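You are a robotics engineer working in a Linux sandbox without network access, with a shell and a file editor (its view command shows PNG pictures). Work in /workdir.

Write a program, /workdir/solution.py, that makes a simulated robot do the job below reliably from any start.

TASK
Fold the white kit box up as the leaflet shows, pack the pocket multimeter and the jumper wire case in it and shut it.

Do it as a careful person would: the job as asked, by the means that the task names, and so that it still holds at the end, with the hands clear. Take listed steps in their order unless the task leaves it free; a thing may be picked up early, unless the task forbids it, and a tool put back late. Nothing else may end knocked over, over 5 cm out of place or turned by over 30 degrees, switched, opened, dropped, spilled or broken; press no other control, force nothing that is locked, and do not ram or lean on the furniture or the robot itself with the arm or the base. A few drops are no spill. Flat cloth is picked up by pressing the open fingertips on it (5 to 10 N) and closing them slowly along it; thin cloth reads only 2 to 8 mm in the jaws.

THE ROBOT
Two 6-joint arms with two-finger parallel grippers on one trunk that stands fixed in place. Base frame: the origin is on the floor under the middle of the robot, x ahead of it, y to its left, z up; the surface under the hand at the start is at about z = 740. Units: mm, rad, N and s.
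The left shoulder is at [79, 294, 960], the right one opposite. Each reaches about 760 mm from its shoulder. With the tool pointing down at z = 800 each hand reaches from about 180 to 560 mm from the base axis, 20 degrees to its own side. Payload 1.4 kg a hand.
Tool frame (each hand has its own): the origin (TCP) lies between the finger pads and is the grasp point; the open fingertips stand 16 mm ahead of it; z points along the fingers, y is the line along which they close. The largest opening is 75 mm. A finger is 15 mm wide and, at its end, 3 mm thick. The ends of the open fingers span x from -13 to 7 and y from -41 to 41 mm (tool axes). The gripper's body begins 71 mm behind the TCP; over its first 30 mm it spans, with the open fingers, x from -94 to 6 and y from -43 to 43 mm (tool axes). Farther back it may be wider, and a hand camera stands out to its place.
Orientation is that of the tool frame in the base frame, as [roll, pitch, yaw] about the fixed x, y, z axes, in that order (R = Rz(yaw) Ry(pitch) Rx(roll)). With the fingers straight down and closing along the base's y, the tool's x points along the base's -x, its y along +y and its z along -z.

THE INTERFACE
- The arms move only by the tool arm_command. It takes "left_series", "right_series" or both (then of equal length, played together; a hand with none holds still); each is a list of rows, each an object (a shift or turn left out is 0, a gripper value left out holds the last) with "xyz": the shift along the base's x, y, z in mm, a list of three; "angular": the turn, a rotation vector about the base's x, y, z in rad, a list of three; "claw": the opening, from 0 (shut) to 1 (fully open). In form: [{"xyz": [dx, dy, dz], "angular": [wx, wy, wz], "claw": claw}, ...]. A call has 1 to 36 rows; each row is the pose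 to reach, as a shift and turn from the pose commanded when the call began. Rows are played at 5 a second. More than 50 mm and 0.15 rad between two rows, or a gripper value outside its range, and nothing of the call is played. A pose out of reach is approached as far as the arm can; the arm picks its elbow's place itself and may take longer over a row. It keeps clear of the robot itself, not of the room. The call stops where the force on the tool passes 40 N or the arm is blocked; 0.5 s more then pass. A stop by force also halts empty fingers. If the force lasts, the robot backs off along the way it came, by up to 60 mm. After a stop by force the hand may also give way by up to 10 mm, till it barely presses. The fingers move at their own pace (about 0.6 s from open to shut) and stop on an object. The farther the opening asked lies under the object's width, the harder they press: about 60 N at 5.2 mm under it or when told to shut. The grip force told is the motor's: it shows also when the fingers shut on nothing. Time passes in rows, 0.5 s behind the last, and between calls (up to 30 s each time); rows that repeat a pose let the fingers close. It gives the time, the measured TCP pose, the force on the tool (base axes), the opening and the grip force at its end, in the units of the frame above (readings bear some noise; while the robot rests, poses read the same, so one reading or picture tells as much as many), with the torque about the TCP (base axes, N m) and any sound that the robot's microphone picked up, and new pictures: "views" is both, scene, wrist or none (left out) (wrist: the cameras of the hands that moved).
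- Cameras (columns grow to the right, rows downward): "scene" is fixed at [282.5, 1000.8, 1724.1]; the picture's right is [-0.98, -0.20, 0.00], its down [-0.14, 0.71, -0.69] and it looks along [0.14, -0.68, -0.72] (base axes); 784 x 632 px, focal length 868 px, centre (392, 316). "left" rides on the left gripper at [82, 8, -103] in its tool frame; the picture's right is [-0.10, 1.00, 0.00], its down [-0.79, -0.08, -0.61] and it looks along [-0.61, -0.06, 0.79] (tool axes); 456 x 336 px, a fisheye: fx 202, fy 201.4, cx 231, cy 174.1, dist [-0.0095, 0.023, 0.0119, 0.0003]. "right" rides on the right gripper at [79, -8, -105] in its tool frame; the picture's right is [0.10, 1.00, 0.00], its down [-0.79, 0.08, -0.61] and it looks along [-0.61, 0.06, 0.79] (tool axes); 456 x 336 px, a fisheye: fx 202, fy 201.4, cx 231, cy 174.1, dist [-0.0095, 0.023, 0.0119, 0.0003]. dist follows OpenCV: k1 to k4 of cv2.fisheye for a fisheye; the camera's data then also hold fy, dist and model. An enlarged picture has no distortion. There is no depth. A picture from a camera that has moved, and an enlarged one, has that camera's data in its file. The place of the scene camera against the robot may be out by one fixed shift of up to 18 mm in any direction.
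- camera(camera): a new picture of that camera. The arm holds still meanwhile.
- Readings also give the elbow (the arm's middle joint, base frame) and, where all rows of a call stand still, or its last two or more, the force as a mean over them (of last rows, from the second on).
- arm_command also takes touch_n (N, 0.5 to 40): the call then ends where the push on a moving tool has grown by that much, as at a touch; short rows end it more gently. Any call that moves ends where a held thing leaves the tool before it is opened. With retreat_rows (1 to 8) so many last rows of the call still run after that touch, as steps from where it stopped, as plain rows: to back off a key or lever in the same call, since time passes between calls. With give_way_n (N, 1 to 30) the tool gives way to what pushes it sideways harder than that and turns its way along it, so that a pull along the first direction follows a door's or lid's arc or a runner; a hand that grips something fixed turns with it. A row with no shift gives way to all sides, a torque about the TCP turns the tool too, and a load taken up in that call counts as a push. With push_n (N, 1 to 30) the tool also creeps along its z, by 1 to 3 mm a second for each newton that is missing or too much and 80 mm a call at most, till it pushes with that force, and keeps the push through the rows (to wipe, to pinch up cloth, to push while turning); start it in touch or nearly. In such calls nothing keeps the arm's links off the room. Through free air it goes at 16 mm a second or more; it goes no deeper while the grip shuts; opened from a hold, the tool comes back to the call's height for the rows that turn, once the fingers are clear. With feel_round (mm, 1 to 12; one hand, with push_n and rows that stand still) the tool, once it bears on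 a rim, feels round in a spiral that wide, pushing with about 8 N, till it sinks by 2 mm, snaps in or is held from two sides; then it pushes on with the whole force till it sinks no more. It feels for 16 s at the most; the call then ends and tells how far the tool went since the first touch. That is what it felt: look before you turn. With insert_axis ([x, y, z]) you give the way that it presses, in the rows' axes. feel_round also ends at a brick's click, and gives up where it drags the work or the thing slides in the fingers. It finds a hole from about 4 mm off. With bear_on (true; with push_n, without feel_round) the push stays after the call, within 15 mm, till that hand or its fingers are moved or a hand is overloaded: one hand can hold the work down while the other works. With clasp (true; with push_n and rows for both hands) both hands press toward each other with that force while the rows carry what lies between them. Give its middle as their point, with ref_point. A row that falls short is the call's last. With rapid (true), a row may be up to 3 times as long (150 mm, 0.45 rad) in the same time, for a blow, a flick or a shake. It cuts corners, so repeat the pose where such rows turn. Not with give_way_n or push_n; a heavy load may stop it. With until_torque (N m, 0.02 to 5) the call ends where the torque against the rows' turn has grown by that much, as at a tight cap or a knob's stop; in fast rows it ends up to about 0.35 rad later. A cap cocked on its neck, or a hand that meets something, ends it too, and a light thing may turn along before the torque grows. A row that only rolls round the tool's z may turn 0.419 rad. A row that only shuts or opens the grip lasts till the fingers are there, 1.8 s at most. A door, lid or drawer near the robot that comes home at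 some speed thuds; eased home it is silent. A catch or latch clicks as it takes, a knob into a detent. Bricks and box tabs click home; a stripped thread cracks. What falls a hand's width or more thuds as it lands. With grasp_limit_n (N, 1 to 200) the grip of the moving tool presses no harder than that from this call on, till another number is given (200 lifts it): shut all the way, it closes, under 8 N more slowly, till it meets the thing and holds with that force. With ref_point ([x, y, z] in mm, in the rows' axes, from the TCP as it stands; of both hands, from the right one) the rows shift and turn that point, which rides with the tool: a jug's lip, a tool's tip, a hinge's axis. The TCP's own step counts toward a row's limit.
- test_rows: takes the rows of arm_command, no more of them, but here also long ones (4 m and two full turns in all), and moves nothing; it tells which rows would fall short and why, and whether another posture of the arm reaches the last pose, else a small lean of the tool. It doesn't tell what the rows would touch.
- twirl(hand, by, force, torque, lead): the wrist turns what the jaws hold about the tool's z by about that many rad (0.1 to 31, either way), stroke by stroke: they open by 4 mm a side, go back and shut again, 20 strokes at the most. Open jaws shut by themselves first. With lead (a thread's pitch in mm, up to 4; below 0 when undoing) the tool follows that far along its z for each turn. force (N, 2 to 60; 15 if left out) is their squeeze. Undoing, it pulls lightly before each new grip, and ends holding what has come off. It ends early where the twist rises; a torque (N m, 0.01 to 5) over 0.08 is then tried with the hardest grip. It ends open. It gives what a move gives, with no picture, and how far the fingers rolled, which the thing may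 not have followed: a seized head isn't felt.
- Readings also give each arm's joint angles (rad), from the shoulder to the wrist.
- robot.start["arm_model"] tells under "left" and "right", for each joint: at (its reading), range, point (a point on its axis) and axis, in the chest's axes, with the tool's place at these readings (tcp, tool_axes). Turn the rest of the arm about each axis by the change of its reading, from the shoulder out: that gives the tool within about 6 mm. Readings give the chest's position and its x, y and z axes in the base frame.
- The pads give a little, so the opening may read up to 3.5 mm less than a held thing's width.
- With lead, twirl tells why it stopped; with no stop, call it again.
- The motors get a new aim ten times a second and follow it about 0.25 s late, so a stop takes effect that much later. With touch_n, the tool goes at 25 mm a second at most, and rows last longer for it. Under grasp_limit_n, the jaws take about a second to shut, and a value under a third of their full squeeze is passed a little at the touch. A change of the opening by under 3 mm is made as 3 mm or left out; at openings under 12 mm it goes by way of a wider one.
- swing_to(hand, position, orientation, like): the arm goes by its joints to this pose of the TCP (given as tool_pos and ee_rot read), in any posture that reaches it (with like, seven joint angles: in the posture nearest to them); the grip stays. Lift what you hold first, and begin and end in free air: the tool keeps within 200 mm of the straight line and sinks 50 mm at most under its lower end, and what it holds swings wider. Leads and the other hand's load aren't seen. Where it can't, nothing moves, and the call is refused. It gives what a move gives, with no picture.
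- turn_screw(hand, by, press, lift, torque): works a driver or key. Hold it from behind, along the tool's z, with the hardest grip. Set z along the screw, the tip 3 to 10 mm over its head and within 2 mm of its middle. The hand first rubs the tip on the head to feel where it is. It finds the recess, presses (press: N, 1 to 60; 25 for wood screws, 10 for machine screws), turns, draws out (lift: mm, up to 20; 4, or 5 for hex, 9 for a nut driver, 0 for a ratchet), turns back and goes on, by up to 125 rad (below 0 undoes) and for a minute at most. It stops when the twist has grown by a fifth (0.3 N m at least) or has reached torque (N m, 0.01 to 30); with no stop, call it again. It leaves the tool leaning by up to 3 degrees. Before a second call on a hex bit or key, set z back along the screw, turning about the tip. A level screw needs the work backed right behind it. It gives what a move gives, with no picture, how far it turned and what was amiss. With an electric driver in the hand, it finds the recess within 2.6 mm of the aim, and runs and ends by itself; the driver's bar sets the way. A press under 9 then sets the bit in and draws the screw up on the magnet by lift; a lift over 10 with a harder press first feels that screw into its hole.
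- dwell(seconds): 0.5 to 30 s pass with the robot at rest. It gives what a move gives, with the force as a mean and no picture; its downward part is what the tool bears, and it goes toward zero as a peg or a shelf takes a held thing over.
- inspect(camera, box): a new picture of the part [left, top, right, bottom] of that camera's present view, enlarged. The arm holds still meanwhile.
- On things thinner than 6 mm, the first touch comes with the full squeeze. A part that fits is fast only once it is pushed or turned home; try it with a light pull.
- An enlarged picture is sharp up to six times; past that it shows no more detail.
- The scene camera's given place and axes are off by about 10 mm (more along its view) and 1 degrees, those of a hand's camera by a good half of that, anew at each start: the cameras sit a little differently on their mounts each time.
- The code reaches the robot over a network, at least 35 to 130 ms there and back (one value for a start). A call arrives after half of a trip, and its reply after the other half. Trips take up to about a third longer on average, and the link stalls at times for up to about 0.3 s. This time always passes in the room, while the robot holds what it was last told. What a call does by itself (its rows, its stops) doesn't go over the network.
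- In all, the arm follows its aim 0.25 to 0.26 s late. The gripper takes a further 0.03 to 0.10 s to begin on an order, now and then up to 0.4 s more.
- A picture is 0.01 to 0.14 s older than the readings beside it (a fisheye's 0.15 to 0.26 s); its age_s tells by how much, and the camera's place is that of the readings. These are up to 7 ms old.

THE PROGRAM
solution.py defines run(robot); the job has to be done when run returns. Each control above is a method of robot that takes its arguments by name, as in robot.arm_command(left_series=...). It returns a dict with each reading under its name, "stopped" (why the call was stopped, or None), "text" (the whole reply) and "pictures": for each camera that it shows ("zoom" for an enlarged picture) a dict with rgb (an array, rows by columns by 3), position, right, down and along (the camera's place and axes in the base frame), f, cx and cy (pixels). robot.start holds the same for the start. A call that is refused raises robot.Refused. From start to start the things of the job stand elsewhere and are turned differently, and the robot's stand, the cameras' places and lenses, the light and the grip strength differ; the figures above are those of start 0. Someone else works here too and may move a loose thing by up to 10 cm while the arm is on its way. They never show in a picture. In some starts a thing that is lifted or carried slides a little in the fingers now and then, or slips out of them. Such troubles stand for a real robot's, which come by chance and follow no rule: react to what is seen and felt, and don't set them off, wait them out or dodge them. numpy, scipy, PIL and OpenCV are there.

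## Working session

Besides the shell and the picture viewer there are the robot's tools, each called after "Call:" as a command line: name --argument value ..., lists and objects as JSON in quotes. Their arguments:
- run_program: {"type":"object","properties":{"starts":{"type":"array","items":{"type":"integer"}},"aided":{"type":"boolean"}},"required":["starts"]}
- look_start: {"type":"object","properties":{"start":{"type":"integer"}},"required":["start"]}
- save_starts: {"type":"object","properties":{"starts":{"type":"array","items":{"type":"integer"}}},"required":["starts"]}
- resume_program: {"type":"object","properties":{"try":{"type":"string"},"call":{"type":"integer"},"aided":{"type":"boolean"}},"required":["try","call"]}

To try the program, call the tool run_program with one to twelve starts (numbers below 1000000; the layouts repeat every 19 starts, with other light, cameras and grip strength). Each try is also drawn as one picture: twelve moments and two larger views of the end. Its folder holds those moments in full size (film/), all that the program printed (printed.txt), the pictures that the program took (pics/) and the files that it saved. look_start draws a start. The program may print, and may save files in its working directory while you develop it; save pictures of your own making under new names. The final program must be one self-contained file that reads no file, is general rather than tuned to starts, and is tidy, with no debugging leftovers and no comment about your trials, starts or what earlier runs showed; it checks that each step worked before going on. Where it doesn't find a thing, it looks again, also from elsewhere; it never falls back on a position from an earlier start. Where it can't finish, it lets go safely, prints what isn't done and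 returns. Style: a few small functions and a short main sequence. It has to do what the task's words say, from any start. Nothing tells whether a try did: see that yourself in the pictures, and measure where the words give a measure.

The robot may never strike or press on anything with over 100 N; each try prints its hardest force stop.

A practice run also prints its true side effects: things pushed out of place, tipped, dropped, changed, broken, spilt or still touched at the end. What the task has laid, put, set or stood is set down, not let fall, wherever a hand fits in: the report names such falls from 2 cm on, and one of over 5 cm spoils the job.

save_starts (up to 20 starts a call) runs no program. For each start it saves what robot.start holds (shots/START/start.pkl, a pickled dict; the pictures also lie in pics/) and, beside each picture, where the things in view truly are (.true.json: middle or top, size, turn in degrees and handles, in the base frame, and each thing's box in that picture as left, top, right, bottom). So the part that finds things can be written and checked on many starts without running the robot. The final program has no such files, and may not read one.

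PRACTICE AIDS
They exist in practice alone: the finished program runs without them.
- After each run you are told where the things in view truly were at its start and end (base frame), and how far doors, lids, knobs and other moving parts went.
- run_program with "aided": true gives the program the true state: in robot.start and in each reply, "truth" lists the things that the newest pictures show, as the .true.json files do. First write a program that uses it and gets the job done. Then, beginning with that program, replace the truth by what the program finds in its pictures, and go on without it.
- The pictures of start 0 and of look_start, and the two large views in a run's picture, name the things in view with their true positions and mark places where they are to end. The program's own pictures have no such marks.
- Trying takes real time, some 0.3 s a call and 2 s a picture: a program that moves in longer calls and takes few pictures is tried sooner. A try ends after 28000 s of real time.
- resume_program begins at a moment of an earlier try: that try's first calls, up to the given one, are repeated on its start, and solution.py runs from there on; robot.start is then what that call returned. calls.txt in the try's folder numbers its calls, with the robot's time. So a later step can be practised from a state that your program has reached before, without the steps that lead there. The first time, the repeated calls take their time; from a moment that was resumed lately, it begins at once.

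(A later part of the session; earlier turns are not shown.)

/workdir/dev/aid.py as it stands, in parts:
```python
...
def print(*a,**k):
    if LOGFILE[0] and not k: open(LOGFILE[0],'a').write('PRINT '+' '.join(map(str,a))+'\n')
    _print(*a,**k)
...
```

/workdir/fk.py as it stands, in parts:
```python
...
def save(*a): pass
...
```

View /workdir/m_final.png

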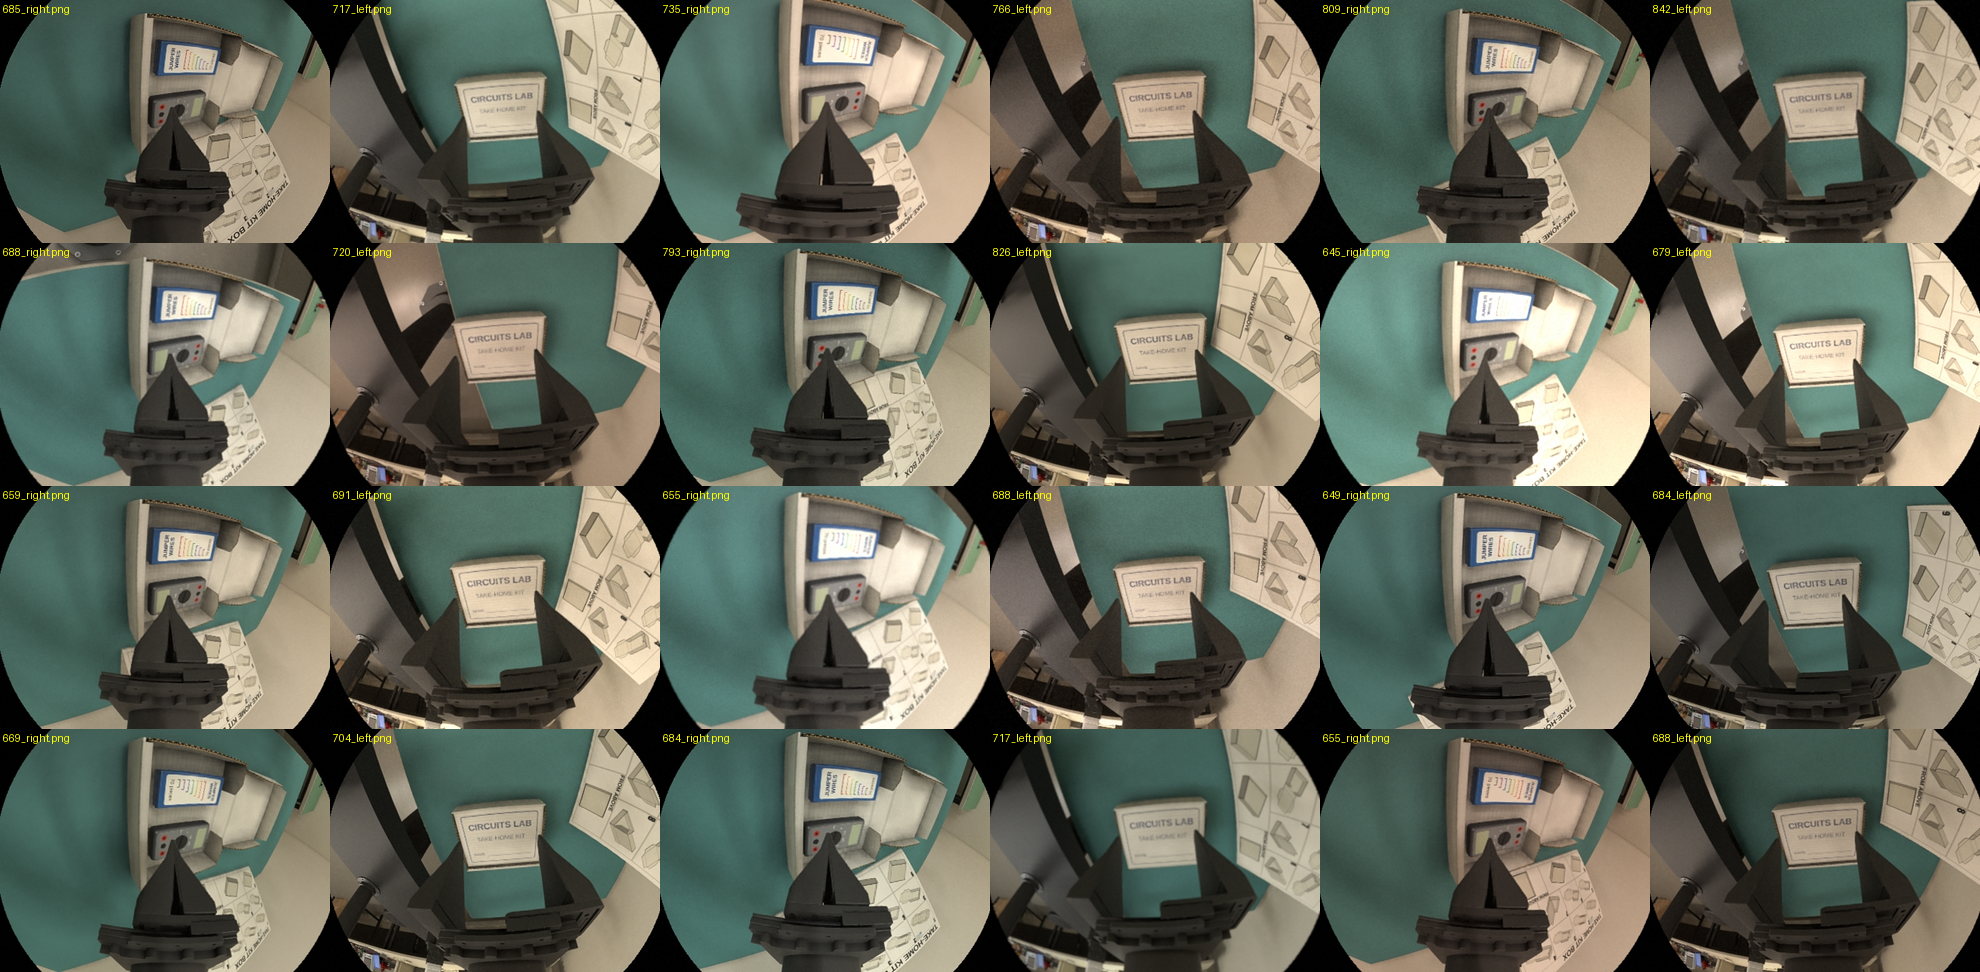

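View /workdir/m_final2.png

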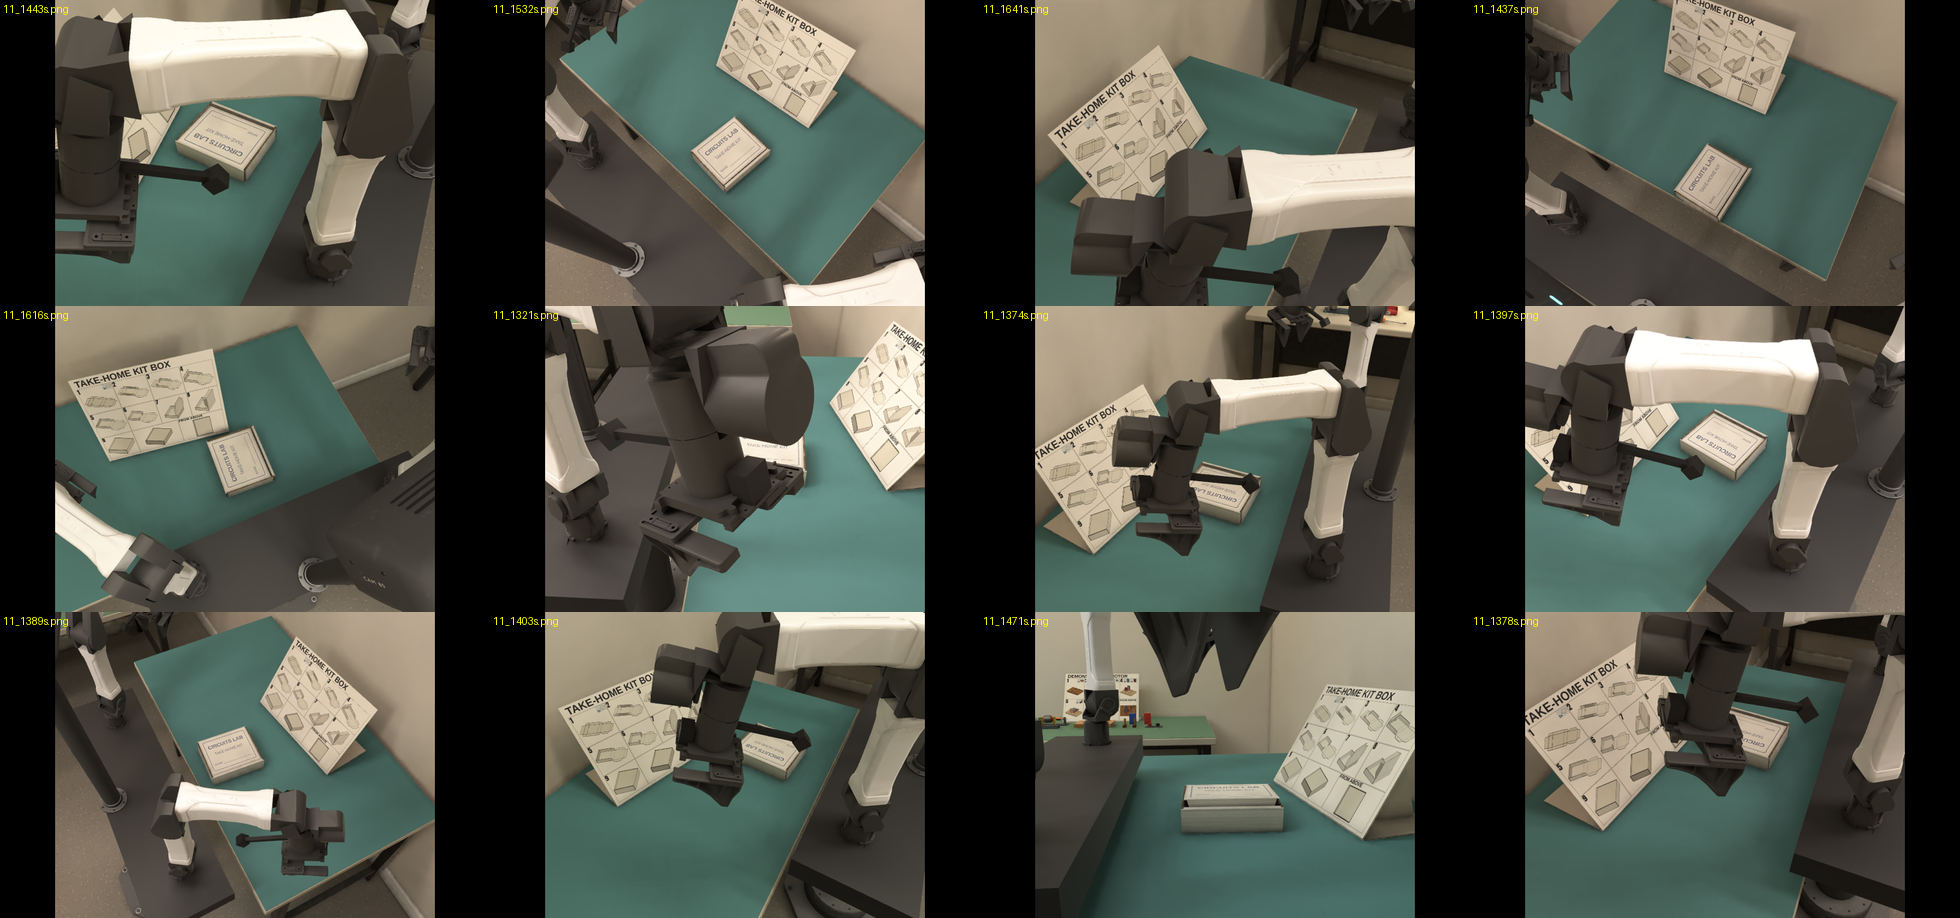

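```bash
cd /workdir && python - <<'E'
from PIL import Image
import glob
ims=[]
for s,box in ((134,(0.3,0.45,0.75,0.85)),(127,(0.3,0.35,0.75,0.85))):
    f=sorted(glob.glob(f'runs/109_start{s}/film/*.png'))[-1]
    im=Image.open(f).convert('RGB');w,h=im.size
    c=im.crop((int(box[0]*w),int(box[1]*h),int(box[2]*w),int(box[3]*h)))
    c=c.resize((900,int(c.height*900/c.width)),Image.LANCZOS);ims.append(c);print(f,im.size)
W=Image.new('RGB',(1800,max(i.height for i in ims)))
for k,i in enumerate(ims):W.paste(i,(900*k,0))
W.save('m.png')
E
for s in 124 125 126 127 128 129 130 131 132 133 134 135; do echo "== $s"; cat runs/109_start$s/printed.txt | tail -8; done
```

```text
runs/109_start134/film/11_1471s.png (640, 400)
runs/109_start127/film/11_1437s.png (640, 400)
== 124
The box is folded up, packed and shut.
== 125
Trying again, as the jaws missed the jumper wire case.
The box is folded up, packed and shut.
== 126
The box is folded up, packed and shut.
== 127
The box is folded up, packed and shut.
== 128
Trying again, as the jumper wire case has to be taken another way.
The box is folded up, packed and shut.
== 129
The box is folded up, packed and shut.
== 130
Trying again, as the pocket multimeter slipped out.
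The box is folded up, packed and shut.
== 131
The box is folded up, packed and shut.
== 132
The box is folded up, packed and shut.
== 133
Trying again, as the jaws missed the pocket multimeter.
The box is folded up, packed and shut.
== 134
The box is folded up, packed and shut.
== 135
The box is folded up, packed and shut.
```

View /workdir/m.png

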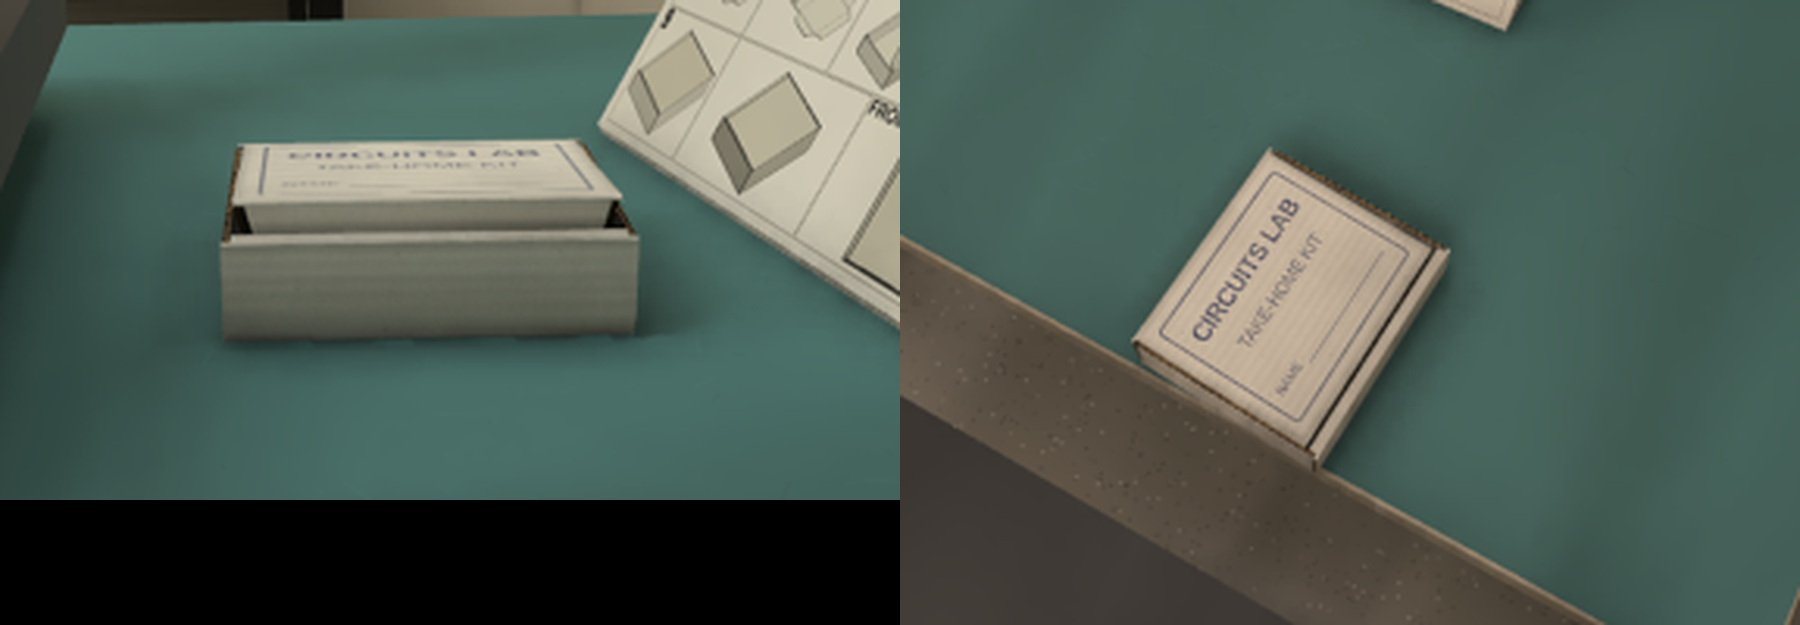

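View /workdir/runs/109_start134/film.png

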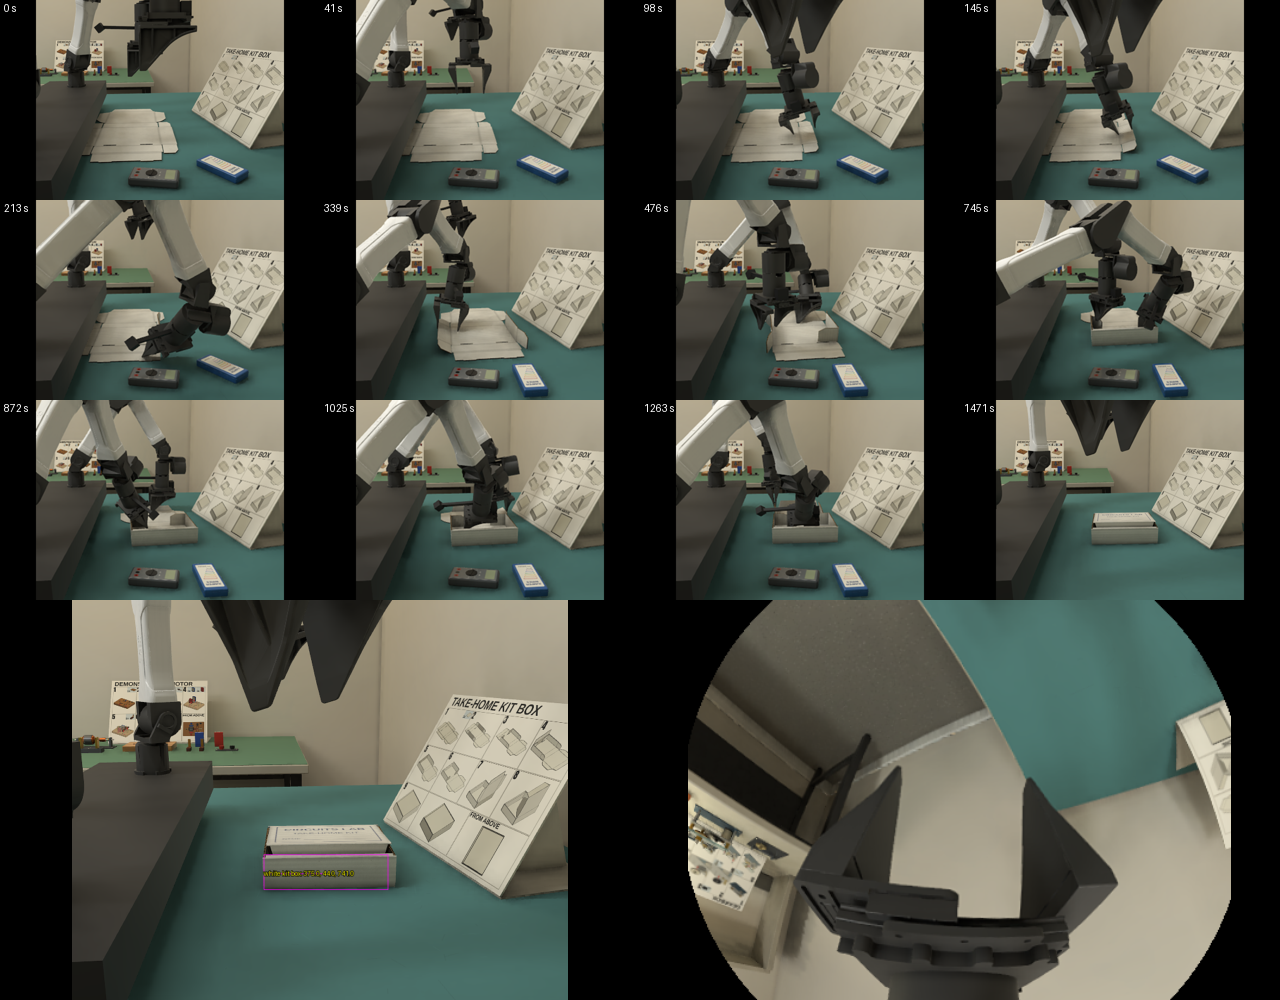

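```bash
cd /workdir && ls dev dev/src_109; ls runs/109_start134/pics | grep -v -E "left|right" | head; cat runs/109_start134/pics/000_scene.json; echo; tail -45 runs/109_start134/calls.txt | cut -c1-260
```

```text
dev:
__pycache__
aid.py
armmodel.py
body.py
build.py
cal.py
ck_carried.pkl
ck_ears.pkl
ck_flaps.pkl
ck_front.pkl
ck_held.pkl
ck_latched.pkl
ck_lid.pkl
ck_nipped.pkl
ck_parked.pkl
ck_propped.pkl
ck_rolled.pkl
ck_sides.pkl
ck_squeezed.pkl
ck_upright.pkl
collfit.py
collfit2.py
d5.pkl
dry.py
dry2.py
ed.py
fake.py
fingers.py
fit0.py
handeye.py
kin.py
lib.py
map.py
model.py
mounts.pkl
nipsum.py
old_clamp.py
old_lever.py
old_lever2.py
old_nip.py
old_nip2.py
refine.py
regress.py
replay.py
s_back.py
s_flaps.py
s_shoehorn.py
scan.py
shot.py
solution_101_12of12.py
solution_109.py
spheres.pkl
src_076
src_084
src_089
src_093
src_094
src_095
src_096
src_100
src_101
src_103
src_105
src_106
src_109
states
steps.py
stiff.py
t.py
t2.py
views.pkl
views.py
wfit.py
wingsum.py
wopt.py
wpost.npy
wsim.py
x15.py
x_nip.py
x_nip2.py

dev/src_109:
a_geometry.py
b_motion.py
c_vision.py
d_folding.py
e_packing.py
f_job.py
000_scene.json
000_scene.png
{"position": [293.0, -781.0, 1047.1], "right": [0.9955, -0.0951, 0.0], "down": [-0.0219, -0.229, -0.9732], "along": [0.0926, 0.9688, -0.23], "f": 868.2, "cx": 392.0, "cy": 316.0, "age_s": 0.122}
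614 1376.8 s arm_command
615 1378.6 s arm_command
616 1380.1 s arm_command
617 1381.5 s arm_command
618 1382.7 s dwell
619 1382.8 s camera
620 1387.6 s arm_command
621 1388.8 s dwell
622 1388.9 s camera
623 1393.5 s arm_command
624 1394.6 s dwell
625 1394.8 s camera
626 1396.7 s arm_command
627 1397.7 s arm_command
628 1398.8 s arm_command
629 1399.8 s arm_command
630 1401.7 s arm_command
631 1404.8 s arm_command
632 1406.0 s dwell
633 1406.1 s camera
634 1408.2 s arm_command
635 1409.3 s arm_command
636 1410.9 s arm_command
637 1418.8 s arm_command
638 1423.2 s arm_command
639 1425.9 s arm_command
640 1427.5 s arm_command
641 1429.0 s arm_command
642 1430.4 s arm_command
643 1431.9 s arm_command
644 1433.1 s arm_command
645 1436.3 s arm_command
646 1442.0 s arm_command
647 1443.1 s arm_command
648 1449.7 s dwell
649 1451.2 s arm_command
650 1452.6 s arm_command
651 1454.9 s arm_command
652 1459.6 s arm_command
653 1460.7 s dwell
654 1460.9 s camera
655 1462.5 s arm_command
656 1463.7 s dwell
657 1463.8 s camera
658 1471.2 s arm_command
```

```bash
cd /workdir && sed -n 1,140p solution.py
```

```text
import contextlib
import itertools
import re
from typing import NamedTuple

import cv2
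import numpy as np
from scipy.linalg import block_diag
from scipy.optimize import least_squares
from scipy.spatial.distance import cdist
from scipy.spatial.transform import Rotation

X, Y, Z = np.eye(3)
TABLE = 740.0
HANDS = ('left', 'right')


class Failed(Exception):
    """A step did not work."""


class NoRoom(Failed):
    """The arms cannot do a step where the things lie now."""


# ---------------------------------------------------------------- poses

def unit(v):
    return np.asarray(v, float) / np.linalg.norm(v)


def cross(a, b):
    return np.array([a[1] * b[2] - a[2] * b[1], a[2] * b[0] - a[0] * b[2], a[0] * b[1] - a[1] * b[0]])


def rotation(vector):
    return cv2.Rodrigues(np.asarray(vector, float))[0]


def rotvec(matrix):
    return Rotation.from_matrix(matrix).as_rotvec()


def pose(axes=np.eye(3), place=(0, 0, 0)):
    T = np.eye(4)
    T[:3, :3], T[:3, 3] = axes, place
    return T


def inverse(T):
    return pose(T[:3, :3].T, -T[:3, :3].T @ T[:3, 3])


def apply(T, points):
    return np.asarray(points, float) @ T[:3, :3].T + T[:3, 3]


def shift(*offset):
    return pose(place=offset)


def turn(axis, degrees, about=(0, 0, 0)):
    R = rotation(np.radians(degrees) * np.asarray(axis, float))
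    return pose(R, about - R @ about)


def on_table(x, y, yaw):
    return shift(x, y, TABLE) @ turn(Z, yaw)


def heading(T):
    return np.degrees(np.arctan2(T[1, 0], T[0, 0]))


def blend(A, B, share):
    turned = rotation(rotvec(B[:3, :3] @ A[:3, :3].T) * share)
    return pose(turned @ A[:3, :3], A[:3, 3] + (B[:3, 3] - A[:3, 3]) * share)


def ray(degrees):
    return np.array([np.cos(np.radians(degrees)), np.sin(np.radians(degrees)), 0])


def pointing(azimuth, tilt, roll):
    """Tool axes: the fingers point down, with the wrist tilted toward the azimuth."""
    return (turn(ray(azimuth + 90), tilt) @ turn(Z, azimuth + roll) @ turn(Y, 180))[:3, :3]


# ---------------------------------------------------------------- the arms

SIDE = {'left': 1, 'right': -1}
UPPER_ARM, FOREARM, FOREARM_BEND, WRIST_LINK, HAND_LENGTH, HAND_OFFSET = 264.0, 252.2, 0.2402, 74.1, 166.0, 44.5
JOINT_RANGE = np.array([[-2.58, 3.01], [-1.53, 2.05], [0.45, 3.05], [-1.535, 1.535], [0.04, 3.10], [-2.05, 2.05]])
JOINT_STIFFNESS = np.array([70, 70, 70, 10, 10, 10]) * 1e3  # N mm per rad
TIP = np.array([-1.5, 0, 16])  # between the fingertips, in the tool frame
WIDEST = 75.0
FIRM = 55  # a limit on the squeeze that lets the gripper use its whole strength, in N


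def shoulder(hand):
    return np.array([60, 300 * SIDE[hand], 960.0])


def joints_for(hand, T):
    """Joint angles for a tool pose. The elbow is stretched, and so out of its range, where the pose is too far."""
    x, z = T[:3, 0], T[:3, 2]
    wrist = T[:3, 3] - HAND_LENGTH * z - HAND_OFFSET * x - shoulder(hand)
    outward = unit(wrist * (1, 1, 0))
    across = cross(Z, outward)
    link = unit(z - (z @ across) * across)
    fore = wrist - WRIST_LINK * link
    reach, height = fore @ outward - 20, fore[2]
    cosine = (reach ** 2 + height ** 2 - UPPER_ARM ** 2 - FOREARM ** 2) / (2 * UPPER_ARM * FOREARM)
    elbow = np.arccos(np.clip(cosine, -1, 1))
    lift = np.arctan2(reach, height) - np.arctan2(FOREARM * np.sin(elbow), UPPER_ARM + FOREARM * np.cos(elbow))
    pitch = np.arctan2(link @ outward, link[2]) % (2 * np.pi)
    x0 = cross(across, link)
    return np.array([-SIDE[hand] * np.arctan2(outward[1], outward[0]), lift, elbow + FOREARM_BEND,
                     pitch - lift - elbow - FOREARM_BEND, np.pi / 2 + SIDE[hand] * np.arcsin(z @ across),
                     -SIDE[hand] * np.arctan2(x @ cross(z, x0), x @ x0)])


def chain(hand, q):
    """The tool pose at these joint angles, with the joints' axes and a point on each."""
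    side = SIDE[hand]
    outward = np.array([np.cos(q[0]), -side * np.sin(q[0]), 0])
    across = cross(Z, outward)
    upper, fore, link = (outward * np.sin(a) + Z * np.cos(a) for a in (q[1], q[1] + q[2] - FOREARM_BEND, q[1:4].sum()))
    points = shoulder(hand) + np.cumsum(
        [0 * Z, 20 * outward, UPPER_ARM * upper, FOREARM * fore, WRIST_LINK * link, 0 * Z], 0)
    z = link * np.sin(q[4]) - side * across * np.cos(q[4])
    x0 = cross(across, link)
    x = x0 * np.cos(q[5]) - side * cross(z, x0) * np.sin(q[5])
    T = pose(np.array([x, cross(z, x), z]).T, points[5] + HAND_LENGTH * z + HAND_OFFSET * x)
    return T, np.array([-side * Z, across, across, across, -side * x0, -side * z]), points


def footing(hand, errors):
    """How an arm's foot is displaced. Its errors are six joint angles, a shift and two tilts."""
    return shift(*shoulder(hand) + errors[6:9]) @ pose(rotation([*errors[9:], 0])) @ shift(*-shoulder(hand))
```

```bash
cd /workdir && grep -n "^def \|^class " solution.py | sed -n 1,200p
```

```text
18:class Failed(Exception):
22:class NoRoom(Failed):
28:def unit(v):
32:def cross(a, b):
36:def rotation(vector):
40:def rotvec(matrix):
44:def pose(axes=np.eye(3), place=(0, 0, 0)):
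50:def inverse(T):
54:def apply(T, points):
58:def shift(*offset):
62:def turn(axis, degrees, about=(0, 0, 0)):
67:def on_table(x, y, yaw):
71:def heading(T):
75:def blend(A, B, share):
80:def ray(degrees):
84:def pointing(azimuth, tilt, roll):
100:def shoulder(hand):
104:def joints_for(hand, T):
123:def chain(hand, q):
138:def footing(hand, errors):
143:def true_pose(hand, reading, errors):
157:def arm_fingers(width):
162:def arm_balls(hand, q, width):
175:class Block(NamedTuple):
207:def mirrored(outline):
211:def symmetric(half):
215:class Panel(NamedTuple):
248:class Box:
299:def believed_box(values):
303:class Belief:
338:class Step(NamedTuple):
359:def other(hand):
363:def parked(hand):
367:def stride(A, B, pace):
373:def apart(bulk, other_bulk):
379:class Arm:
433:class Rig:
604:def thinned(steps, pace):
613:def best_of(what, options, room_of):
630:class Picture:
682:def greenness(red, green, blue):
690:def mounting(pictures):
713:def drawn_blank():
721:def blank_edges(spacing=5):
738:def covered(box, eye, points):
751:def edge_points(box, edges=slice(None), beside=0):
756:def bare(rig, eye, points, but=None):
765:def outline(rig, box, picture):
783:def card_edges(picture, pixels, normals, reach):
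801:def fit_outline(rig, picture, least=0.5):
841:def table_view(picture):
847:def search(pictures, evidence, covers, guess, yaws, size, rim=4):
868:def table_outline(pictures):
875:def on_top(corners, points):
882:def white_things(rig, picture, but=None):
888:def find_box(rig, picture, turns):
902:def gauge(rig, picture, name):
911:def leaflet_at(frame, thickness=150):
915:def find_leaflet(rig, pictures):
930:def item_at(name, frame):
935:def find_item(rig, name, pictures):
959:def plan_view(picture, frame, size):
968:def face_of(item, picture):
972:def recognise(item, face, picture, places):
984:def resting_places(box, name):
994:def top_of(item):
998:def gone(item, picture):
1004:def spot(rig, name, picture):
1020:def survey(rig):
1046:def vantage(rig, hand, target, distance):
1058:def overview(rig, names=()):
1075:def look(rig, hand):
1088:def seek(rig, name):
1100:class Grasp(NamedTuple):
1121:def grasps(hands, alongs, skews, cheap_skew=8):
1127:def approach(rig, hand, steps, choice):
1135:def sampled(stages):
1140:def touching(axes, point, toward, width=0, force=0):
1152:def holds(rig, hand, force=18):
1163:def room_while_held(rig, hands, moving, sweep):
1179:def hold(rig, hand, work, sweep=()):
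1193:class Edge(NamedTuple):
1217:def free_edge(box, name):
1225:def edge_height(box, name):
1230:class Nip(NamedTuple):
1255:def nipping(rig, way):
1261:def lift_edge(rig, way, lean):
1286:def nip(rig, name):
1312:def pinching(grasp, box, name, lean=84):
1325:def grip_card(rig, hand, most=9):
1330:def release(rig, hand, leaving):
1335:def pinch(rig, hand, name, opened, closing):
1349:def swinging(grasp, crease, start, end, radius, moment=0):
1354:def bending(rig, choice):
1373:def bend(rig, name):
1403:def flap_bending(rig, grasp):
1419:def bend_flap(rig, name):
1442:def ear_folding(rig, choice, radius=39):
1454:def fold_ear(rig, name):
1477:def rolled(wall, top):
1482:def front_raising(rig, grasp):
1495:def raise_front(rig, name):
1511:def rolling(rig, grasp):
1540:def roll_over(rig):
1562:def props(rig, opening=14):
1575:def propping(rig, step):
1582:def prop(rig):
1598:def top_pressing(rig, choice):
1605:def work_tabs_in(rig, propped, top):
1633:def press_home(rig):
1657:def lock_front(rig, name):
1672:def gap(blocks, points):
1676:def taking(frame, flip, tilt, along, cant=0):
1682:def low_way(rig, name, take, *stops):
1693:def bear(rig, name, steps, pace):
1706:def slid(rig, item, face):
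1715:def pick_up(rig, name, take):
1729:def set_down(rig, name, put):
1738:def lined_up(rig, name, put, run_up):
1744:def taking_room(rig, name, way):
1749:def putting_room(rig, name, put, run_up):
1754:def plan_transfer(rig, name, goals, run_up):
1765:def transfer(rig, name, goals, run_up=0):
1790:def dragging(item, choice):
1799:def drag(rig, name, spots):
1822:def set_aside(rig, name, boxes):
1840:def pack(rig, name):
1848:def pushing(box, axes, wall, lid, radius):
1858:def horning(rig, choice):
1868:def lid_closing(rig, choice):
1884:def tuck_flap(rig, horn, almost):
1895:def press_lid(rig, shut, withdrawn):
1908:def shut_lid(rig, name):
1947:def station(rig, name):
1967:def route(rig, goal):
1976:def carrying(rig, choice):
1983:def carry(rig, walls, way):
2002:def bring_near(rig, panel):
2015:def packed(rig, name):
2021:def withdraw(rig):
2032:def review(rig, name, inside):
2041:def achieve(rig, name, done, action):
2058:def fold(rig, name, least, action):
2063:def fold_up(rig):
2079:def pack_up(rig):
2084:def shut_packed(rig, name):
2090:def shut_up(rig):
2097:def run(robot):
```

```bash
cd /workdir && sed -n 172,336p solution.py
```

```text
    return np.vstack([balls, links])


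class Block(NamedTuple):
    name: str
    frame: np.ndarray
    low: tuple
    high: tuple

    def gaps(self, balls):
        local = (balls[:, :3] - self.frame[:3, 3]) @ self.frame[:3, :3]
        beyond = np.maximum(self.low - local, local - self.high)
        return np.linalg.norm(np.maximum(beyond, 0), axis=1) + np.minimum(beyond.max(1), 0) - balls[:, 3]

    def grown(self, margin):
        return self._replace(low=np.subtract(self.low, margin), high=np.add(self.high, margin))

    def covers(self, eye, points):
        """Whether the block lies between the eye and these points."""
        start, ways = apply(inverse(self.frame), eye), (points - eye) @ self.frame[:3, :3] + 1e-9
        a, b = (self.low - start) / ways, (self.high - start) / ways
        return np.maximum(np.minimum(a, b).max(-1), 0) < np.minimum(np.maximum(a, b).min(-1), 1)


STAND = (Block('beam', pose(), (-110, -430, 790), (140, 430, 880)), Block('pole', pose(), (-90, -40, 0), (-10, 40, 1800)))
FEET = {hand: Block('foot', shift(*shoulder(hand)), (-45, -45, -80), (45, 45, 50)) for hand in HANDS}
TABLE_TOP = Block('table', pose(), (0, -2000, 0), (2000, 2000, TABLE))


# ---------------------------------------------------------------- the box
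# Its frame lies under the middle of the base: y points to the lid, x to the right side.

CARD = 3.0


def mirrored(outline):
    return [(-x, y) for x, y in outline[::-1]]


def symmetric(half):
    return half + mirrored(half)


class Panel(NamedTuple):
    parent: str
    axis: tuple
    pivot: tuple
    outline: list


SIDE_WALL = [(96.6, -78.2), (143.5, -78.2), (143.5, 78.2), (96.6, 78.2)]
FRONT_EAR = [(98.8, -78.2), (98.8, -137.1), (131.0, -137.1), (141.4, -116.5), (141.4, -78.2)]
BACK_EAR = [(99.5, 78.2), (141.5, 78.2), (141.5, 112.7), (131.2, 132.4), (99.5, 132.4)]
WING = [(91.8, 134.8), (98.3, 136), (106.7, 141.2), (113.6, 149), (122.4, 163.3), (129.9, 178.5), (129.9, 259.9),
        (91.8, 275.3)]
SLOT = [(34.7, -76.8), (70.9, -76.8), (70.9, -72.5), (34.7, -72.5)]
PANELS = {
    'base': Panel(None, None, None, symmetric([(96.6, -81.6), (96.6, 81.6)])),
    'right side': Panel('base', -Y, (96.6, 0), SIDE_WALL),
    'left side': Panel('base', Y, (-96.6, 0), mirrored(SIDE_WALL)),
    'right front ear': Panel('right side', -X, (96.6, -78.2), FRONT_EAR),
    'left front ear': Panel('left side', -X, (-96.6, -78.2), mirrored(FRONT_EAR)),
    'right back ear': Panel('right side', X, (96.6, 78.2), BACK_EAR),
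    'left back ear': Panel('left side', X, (-96.6, 78.2), mirrored(BACK_EAR)),
    'front wall': Panel('base', -X, (0, -81.6), symmetric([(97, -128.5), (97, -81.6)])),
    'wall top': Panel('front wall', -X, (0, -128.5), symmetric([(93, -135.3), (93, -128.5)])),
    'inner wall': Panel('wall top', -X, (0, -135.3), symmetric(
        [(35.5, -179), (37, -182), (69, -182), (70.5, -179), (89.7, -179), (92.8, -135.3)])),
    'back wall': Panel('base', X, (0, 81.6), symmetric([(96.4, 81.6), (96.4, 128.7)])),
    'lid': Panel('back wall', X, (0, 128.7), symmetric([(92.5, 128.7), (92.5, 281.7)])),
    'right lid wing': Panel('lid', -Y, (91.8, 281.7), WING),
    'left lid wing': Panel('lid', Y, (-91.8, 281.7), mirrored(WING)),
    'lid flap': Panel('lid', X, (0, 281.7), symmetric([(86.5, 281.7), (75, 320)])),
}


class Box:
    """Where the box lies and how far each crease is folded, in degrees."""

    def __init__(self, frame, angles=None):
        self.frame = frame
        self.angles = {**dict.fromkeys(list(PANELS)[1:], 0.0), **(angles or {})}
        self.frames = {'base': frame}
        for name, angle in self.angles.items():
            panel = PANELS[name]
            self.frames[name] = self.frames[panel.parent] @ turn(panel.axis, angle, np.r_[panel.pivot, CARD / 2])

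    def folded(self, angles):
        return Box(self.frame, {**self.angles, **angles})

    @property
    def laid(self):
        """The box with its lid down on the table, as it is under a hand's press."""
        return self.folded({'back wall': 0, 'lid': 0})

    def crease(self, name):
        """A crease's frame: x runs out along the unfolded panel, y is the way it folds, z is its axis."""
        panel = PANELS[name]
        return self.frames[panel.parent] @ pose(np.array([cross(Z, panel.axis), Z, panel.axis]).T,
                                                (*panel.pivot, CARD / 2))

    def blocks(self, moving=()):
        """The panels as obstacles, but for the moving ones and what hangs on them."""
        left_out, blocks = set(moving), []
        for name, panel in PANELS.items():
            if name in left_out or panel.parent in left_out:
                left_out.add(name)
            else:
                blocks.append(Block(name, self.frames[name], (*np.min(panel.outline, 0), 0),
                                    (*np.max(panel.outline, 0), CARD)))
        return blocks

    def sweep(self, name, angles):
        """The blocks that a panel and what hangs on it pass through as it is folded to these angles."""
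        fixed = {block.name for block in self.blocks([name])}
        return [block for angle in angles for block in self.folded({name: angle}).blocks() if block.name not in fixed]


# ---------------------------------------------------------------- what is believed

ARM_ERRORS = np.r_[np.radians([0, 0.5, 0.4, 0, 0, 0]), 0, 0, -4, np.radians([0, -1.1])]
ARM_DOUBTS = np.r_[np.radians([0.4, 0.6, 0.6, 2.5, 1.5, 3]), 10, 2.5, 3, np.radians([0.25, 0.4])]
JOINT_SLACK = np.radians([0.12, 0.12, 0.12, 0.3, 0.3, 0.3])  # what differs from one posture to the next
ARM_PART, PLACE_PART = {'left': slice(0, 11), 'right': slice(11, 22)}, [22, 23, 24]
CREASE_PART = {name: 25 + k for k, name in enumerate(list(PANELS)[1:])}


def believed_box(values):
    return Box(on_table(*values[PLACE_PART]), {name: values[k] for name, k in CREASE_PART.items()})


class Belief:
    """The arms' errors, the box's place and the creases' angles, as a mean and its covariance."""

    def __init__(self):
        self.update(np.r_[ARM_ERRORS, ARM_ERRORS, np.zeros(17)],
                    np.diag(np.r_[ARM_DOUBTS, ARM_DOUBTS, np.full(17, 0.2)] ** 2))

    def update(self, mean, spread):
        self.mean, self.spread, self.box = mean, spread, believed_box(mean)

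    def errors(self, hand):
        return self.mean[ARM_PART[hand]].copy()

    def reset(self, parts, values, doubts):
        mean, spread = self.mean.copy(), self.spread.copy()
        mean[parts] = values
        spread[parts, :] = spread[:, parts] = 0
        spread[parts, parts] = np.square(doubts)
        self.update(mean, spread)

    def expect(self, angles, doubt=8):
        self.reset([CREASE_PART[name] for name in angles], list(angles.values()), doubt)

    def unsettle_lid(self):
        """Allow for a lid that has sprung up once to rest at another height."""
        if self.box.angles['back wall'] > 2:
            self.expect({name: self.box.angles[name] for name in ('back wall', 'lid')}, 4)

    def loosen(self):
        """Allow for the box having slid a little, and for its folds having crept."""
        self.spread += np.diag(np.r_[np.zeros(22), 3, 3, 1, 0.015 * self.mean[25:]] ** 2)


# ---------------------------------------------------------------- moving
```

```bash
cd /workdir && sed -n 1845,2111p solution.py; sed -n 898,910p solution.py
```

```text
        set_aside(rig, name, [rig.box])


def pushing(box, axes, wall, lid, radius):
    """The step in which a finger's back bears on the lid from behind. A low lid rests on it with its far edge."""
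    frame = box.folded({'back wall': wall, 'lid': lid}).frames['lid']
    if wall + lid >= 90:
        return touching(axes, apply(frame, (0, 128.7 + radius, 0)), frame[:3, 2])
    corner, outward = apply(frame, (0, 283, 0)), box.frame[:3, 1]
    beyond = min(153 - radius, (TABLE + 6 - corner[2]) / axes[2, 2])
    return touching(axes, corner + beyond * (axes[:, 2] + outward / 9), -outward)


def horning(rig, choice):
    """Steps that lay the shut fingers over the front wall's inner edge, as a ramp for the flap, and take them out."""
    tilt, roll, x = choice
    axes, inward = pointing(heading(rig.box.frame) - 90, tilt, roll), rig.box.frame[:3, 1]
    under = np.array([-1.5, -5 * np.sign(axes[2, 1]), 8])
    horn = Step(pose(axes, apply(rig.box.frame, (x, -73.9, 51.5)) - axes @ under), 0)
    ready = horn.back(8)._replace(force=-2 * Z)  # so that the flap lands on the fingers' taper, not on their base
    return [horn.moved(30 * Z + 6 * inward), horn.moved(6 * inward)], [ready, horn.back(40)]


def lid_closing(rig, choice):
    """Steps in which the shut fingers slide under the lid's far edge, swing the lid over and bring it down."""
    box, (roll, scoop, lean) = rig.box, choice
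    wall, lid = box.angles['back wall'], box.angles['lid']
    if wall + lid < 45:
        wall, lid = max(wall + lid - 12, 5), 0

    def at(wall, lid):
        tilt, radius = (np.interp(wall + lid, (15, 60, 100, 150), ends) for ends in ((scoop, 0, 0, lean), (125, 125, 125, 105)))
        return pushing(box, pointing(heading(box.frame) + 90, tilt, roll), wall, lid, radius)

    first = at(wall, lid).moved(32 * box.frame[:3, 1])
    up = [at(angle, lid) for angle in np.linspace(wall, 90, 9)]
    return [first.lifted(60), first], up + [at(90, angle) for angle in np.linspace(lid, 68, 8)], [at(90, 78), at(90, 90)]


def tuck_flap(rig, horn, almost):
    """The right fingers draw the flap's edge in, and the left ones press on the lid till it has slid down them."""
    inward = rig.box.frame[:3, 1]
    rig.move('right', [horn.moved(22 * horn.pose[:3, 2] + 3 * inward)], pace=3, rest=2)
    for force in (2, 5, 8, 12):
        rig.move('left', [almost._replace(force=-force * (inward / 4 + Z))], pace=8, rest=2)
        if rig.arms['left'].pose[2, 3] > almost.pose[2, 3] + 19:
            rig.let_go('left')
            raise Failed('the flap does not slide in')


def press_lid(rig, shut, withdrawn):
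    """Hold the lid down while the right fingers come out from under it, and press it home."""
    down = -(rig.box.frame[:3, 1] / 3 + Z)
    rig.move('left', [shut._replace(force=8 * down)], pace=8)
    rig.move('right', [withdrawn], pace=5)
    rig.park('right')
    rig.move('left', [shut._replace(force=12 * down)], pace=8)
    rig.wait(6)
    rig.move('left', [shut], pace=10)
    rig.move('left', [shut.lifted(12)], pace=4)
    rig.move('left', [shut.lifted(90)], pace=10)


def shut_lid(rig, name):
    """The left hand swings the lid over and presses it down, while the right one guides its flap in."""
    def room(choice):
        horn, (coming, over, down) = horning(rig, choice[0])[1], lid_closing(rig, choice[1])
        mate = rig.arms['right'].bulk(horn)
        return min(rig.clearance('left', sampled([coming, over]) + down, moving=['back wall'], mate=mate),
                   rig.alone('right', horn))

    options = [(tilt - 30 + abs(x) / 8 + (40 - scoop + lean - 25) / 3, ((tilt, flip, x), (roll, scoop, lean)))
               for tilt, flip, x, roll, scoop, lean
               in itertools.product((30, 35), (90, -90), (0, -25, 25), (90, -90), (40, 25), (25, 35))]
    for_right, for_left = best_of('shut the lid', options, room)
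    coming, (horn, withdrawn) = approach(rig, 'right', horning, for_right)
    rig.move('right', coming, pace=8, squeeze=FIRM)
    rig.settle('right')
    rig.move('right', [horn], pace=3)
    coming, over, (almost, shut) = approach(rig, 'left', lid_closing, for_left)
    rig.belief.expect({'back wall': 50, name: 30}, 12)
    rig.move('left', coming, pace=15, squeeze=FIRM)
    rig.settle('left', 1.5)
    rig.move('left', over[:1], pace=8)
    rig.arms['left'].trim *= 0
    rig.move('left', over[1:], pace=12)
    tuck_flap(rig, horn, almost)
    press_lid(rig, shut, withdrawn)
    rig.belief.expect({'back wall': 88, name: 93}, 3)
    try:
        overview(rig)
    except Failed:  # a lid that does not hold springs back
        rig.belief.expect({'back wall': 51, name: 55}, 6)


# ---------------------------------------------------------------- the job

BEST_PLACE = np.array([382, 55, -2])  # where both arms reach all round the box
NEAREST = 212  # nearer to the robot, its stand is in the hands' way
TRIES = 6


def station(rig, name):
    """The best place for the box to work on a panel, and how much better it is than the present one.

    The base has to lie on the table, and so has the panel, and nothing may come near the leaflet."""
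    box, name = Box(pose(), rig.box.angles), 'wall top' if name == 'front wall' else name
    rim, borne = edge_points(box, slice(None, None, 8)), [(x, y, 0) for x in (-85, 85) for y in (-70, 70)]
    if name in EDGES:
        borne.append(apply(box.crease(name), (EDGES[name].depth + 18, 0, EDGES[name].alongs[1])))

    def cost(place):
        frame = on_table(*place)
        points = apply(frame, borne)
        lacks = (-on_top(rig.table, points).min(), NEAREST - points[:, 0].min(),
                 22 - gap([rig.things['leaflet']], apply(frame, rim)))
        return np.linalg.norm((place - BEST_PLACE) * (1, 0.7, 3)) + 4 * np.maximum(lacks, 0).sum()

    best = min(BEST_PLACE + np.mgrid[-40:61:5, -30:31:15, -14:11:2].reshape(3, -1).T, key=cost)
    return on_table(*best), cost(rig.belief.mean[PLACE_PART]) - cost(best)


def route(rig, goal):
    """The box at places along a way to the goal that keeps clear of the leaflet."""
    start, shares = rig.box.frame, np.linspace(0, 1, 9)
    routes = [(bow / 5 + abs(power - 1), [
        Box(pose(blend(start, goal, s ** power)[:3, :3], blend(start, goal, s)[:3, 3] - bow * np.sin(np.pi * s) * X),
            rig.box.angles) for s in shares]) for bow in (0, 25, 50) for power in (1, 0.5, 2)]
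    return max(routes, key=lambda r: min(gap([rig.things['leaflet']], edge_points(box)) - r[0] for box in r[1][1:]))[1]


def carrying(rig, choice):
    way, wall, grasp = choice
    held = [grasp.astride(box.crease(wall), box.angles[wall], 27, 0) for box in [rig.box] + way[1:]]
    opened, loose = (step._replace(width=30) for step in (held[0], held[-1]))
    return [opened.back(50), opened], held[1:], [loose, loose.back(50)]


def carry(rig, walls, way):
    """Take the box by a standing wall and slide it along the way."""
    def room(choice):
        (_, wall, grasp), (coming, _, leaving) = choice, carrying(rig, choice)
        return min(rig.alone(grasp.hand, part, box=box, moving=[wall]) for part, box in ((coming, way[0]), (leaving, way[-1])))

    options = [(cost, (way, wall, grasp)) for wall in walls for cost, grasp in grasps(HANDS, (-35, 0, 35), (0, 15, 25, 35))]
    choice = best_of('move the box', options, room)
    hand = choice[-1].hand
    rig.park(other(hand))
    coming, held, leaving = approach(rig, hand, carrying, choice)
    rig.move(hand, coming, pace=15)
    grip_card(rig, hand)
    rig.move(hand, held, pace=15, rest=1)
    release(rig, hand, leaving)
    rig.belief.reset(PLACE_PART, (*way[-1].frame[:2, 3], heading(way[-1].frame)), (5, 5, 2))
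    overview(rig)


def bring_near(rig, panel):
    """Once a wall stands to take it by, slide the box to where it is best worked on. Items in its way go aside."""
    walls = [name for name in ('right side', 'left side') if rig.box.angles[name] > 70]
    goal, gain = station(rig, panel)
    if walls and gain > 16:
        way = route(rig, goal)
        for name in ITEM_SIZES:
            sole = apply(rig.things[name].frame, ITEM_SOLE) + 2 * Z
            if not packed(rig, name) and min(gap(box.blocks(), sole) - margin for box, margin in zip(way[1:], [8] * 7 + [25])) < 0:
                set_aside(rig, name, way)
        carry(rig, walls, way)


def packed(rig, name):
    """Whether an item lies in its half of the box, clear of where the lid's flap and wings come down."""
    sole = apply(inverse(rig.box.frame) @ rig.things[name].frame, ITEM_SOLE)
    return (np.abs(sole - SLOTS[name])[:, :2] < (44, 72)).all()


def withdraw(rig):
    """Lower a held item, open the jaws and take both hands off the work."""
    for hand, arm in rig.arms.items():
        if arm.step.width == 0 and arm.width > 40:
            rig.play(hand, [Step(arm.pose, 0).lifted(TABLE + 22 - arm.pose[2, 3])], pace=8, rest=2)
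        if arm.pose[2, 3] < TABLE + 90:
            loose = Step(arm.pose, min(max(arm.width + 14, arm.step.width), WIDEST))
            rig.play(hand, [loose], rest=2)
            rig.play(hand, [loose.back(35), loose.back(35).lifted(40)], pace=15)


def review(rig, name, inside):
    """Look at the box and the items after a step. Those inside, given in the box's frame, have gone along with it."""
    picture = overview(rig, ['back wall'] * (name in ('lid', 'lid flap')) + [name] * (name in PANELS))
    rig.things.update({item: item_at(item, rig.box.frame @ frame) for item, frame in inside.items()})
    for item in ITEM_SIZES:
        if item in rig.astray or gone(rig.things[item], picture):
            seek(rig, item)


def achieve(rig, name, done, action):
    """Do a step, and look at what has come of it, until it is done. done is told how often it has been repeated."""
    for attempt in range(TRIES):
        if done(max(attempt - 1, 0)):
            return
        inside = {item: inverse(rig.box.frame) @ rig.things[item].frame for item in ITEM_SIZES if packed(rig, item)}
        try:
            bring_near(rig, name)
            action(rig, name)
        except (Failed, rig.robot.Refused) as trouble:
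            print(f'Trying again, as {trouble}.')
            withdraw(rig)
        review(rig, name, inside)
    if not done(TRIES - 1):
        raise Failed(f'the {name} is not in its place')


def fold(rig, name, least, action):
    """Fold a crease to some angle at least. One that will not go that far may stay a little short of it."""
    achieve(rig, name, lambda repeats: rig.box.angles[name] > least - 2 * repeats, action)


def fold_up(rig):
    first, second = ('right side', 'left side')[::1 if rig.box.frame[0, 3] < 400 else -1]
    for name in (first, second, first):  # the box is slid along by the first, which may open it a little
        fold(rig, name, 83, bend)
    for name in ('right front ear', 'left front ear'):
        fold(rig, name, 83, fold_ear)
    fold(rig, 'front wall', 35, raise_front)
    achieve(rig, 'front wall', lambda _: rig.box.angles['front wall'] > 84, lock_front)  # unlocked, it springs back
    rig.belief.expect(LOCKED, 3)
    for name in ('left back ear', 'right back ear'):
        fold(rig, name, 83, fold_ear)
    fold(rig, 'lid flap', 68, bend_flap)
    for name in ('right lid wing', 'left lid wing'):
        fold(rig, name, 93, bend)


def pack_up(rig):
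    for name in SLOTS:
        achieve(rig, name, lambda _: packed(rig, name), pack)


def shut_packed(rig, name):
    """Shut the lid, but only on both items: one that has got out of its place is packed anew."""
    pack_up(rig)
    shut_lid(rig, name)


def shut_up(rig):
    achieve(rig, 'lid', lambda _: rig.box.angles['back wall'] + rig.box.angles['lid'] > 176, shut_packed)


STAGES = (('finding the things', survey), ('folding the box up', fold_up), ('packing it', pack_up), ('shutting it', shut_up))


def run(robot):
    rig = Rig(robot)
    for number, (_, stage) in enumerate(STAGES):
        try:
            stage(rig)
        except (Failed, robot.Refused) as trouble:
            print(f'Stopped, as {trouble}. Not done:', ', '.join(name for name, _ in STAGES[number:]))
            with contextlib.suppress(Failed, robot.Refused):
                withdraw(rig)
            break
    else:
        print('The box is folded up, packed and shut.')
    for hand in HANDS:
        with contextlib.suppress(Failed, robot.Refused):
            rig.park(hand)
    rig.belief.update(*before)
    return False


def gauge(rig, picture, name):
    """The angle at which a panel hides just what it does of the table. Where several do, the expected one."""
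    evidence, expected = white_things(rig, picture), rig.box.angles[name]
    near = (evidence != 0) & (np.linalg.norm(TABLE_CELLS - rig.box.crease(name)[:3, 3], axis=-1) < 260)
    near &= on_top(rig.table, TABLE_CELLS) > 20
    return max([expected, *range(-18, 121, 6)], key=lambda angle: evidence[near] @ covered(
        rig.box.folded({name: angle}), picture.eye, TABLE_CELLS[near]) - 20 * (angle != expected) - abs(angle - expected) / 5)
```

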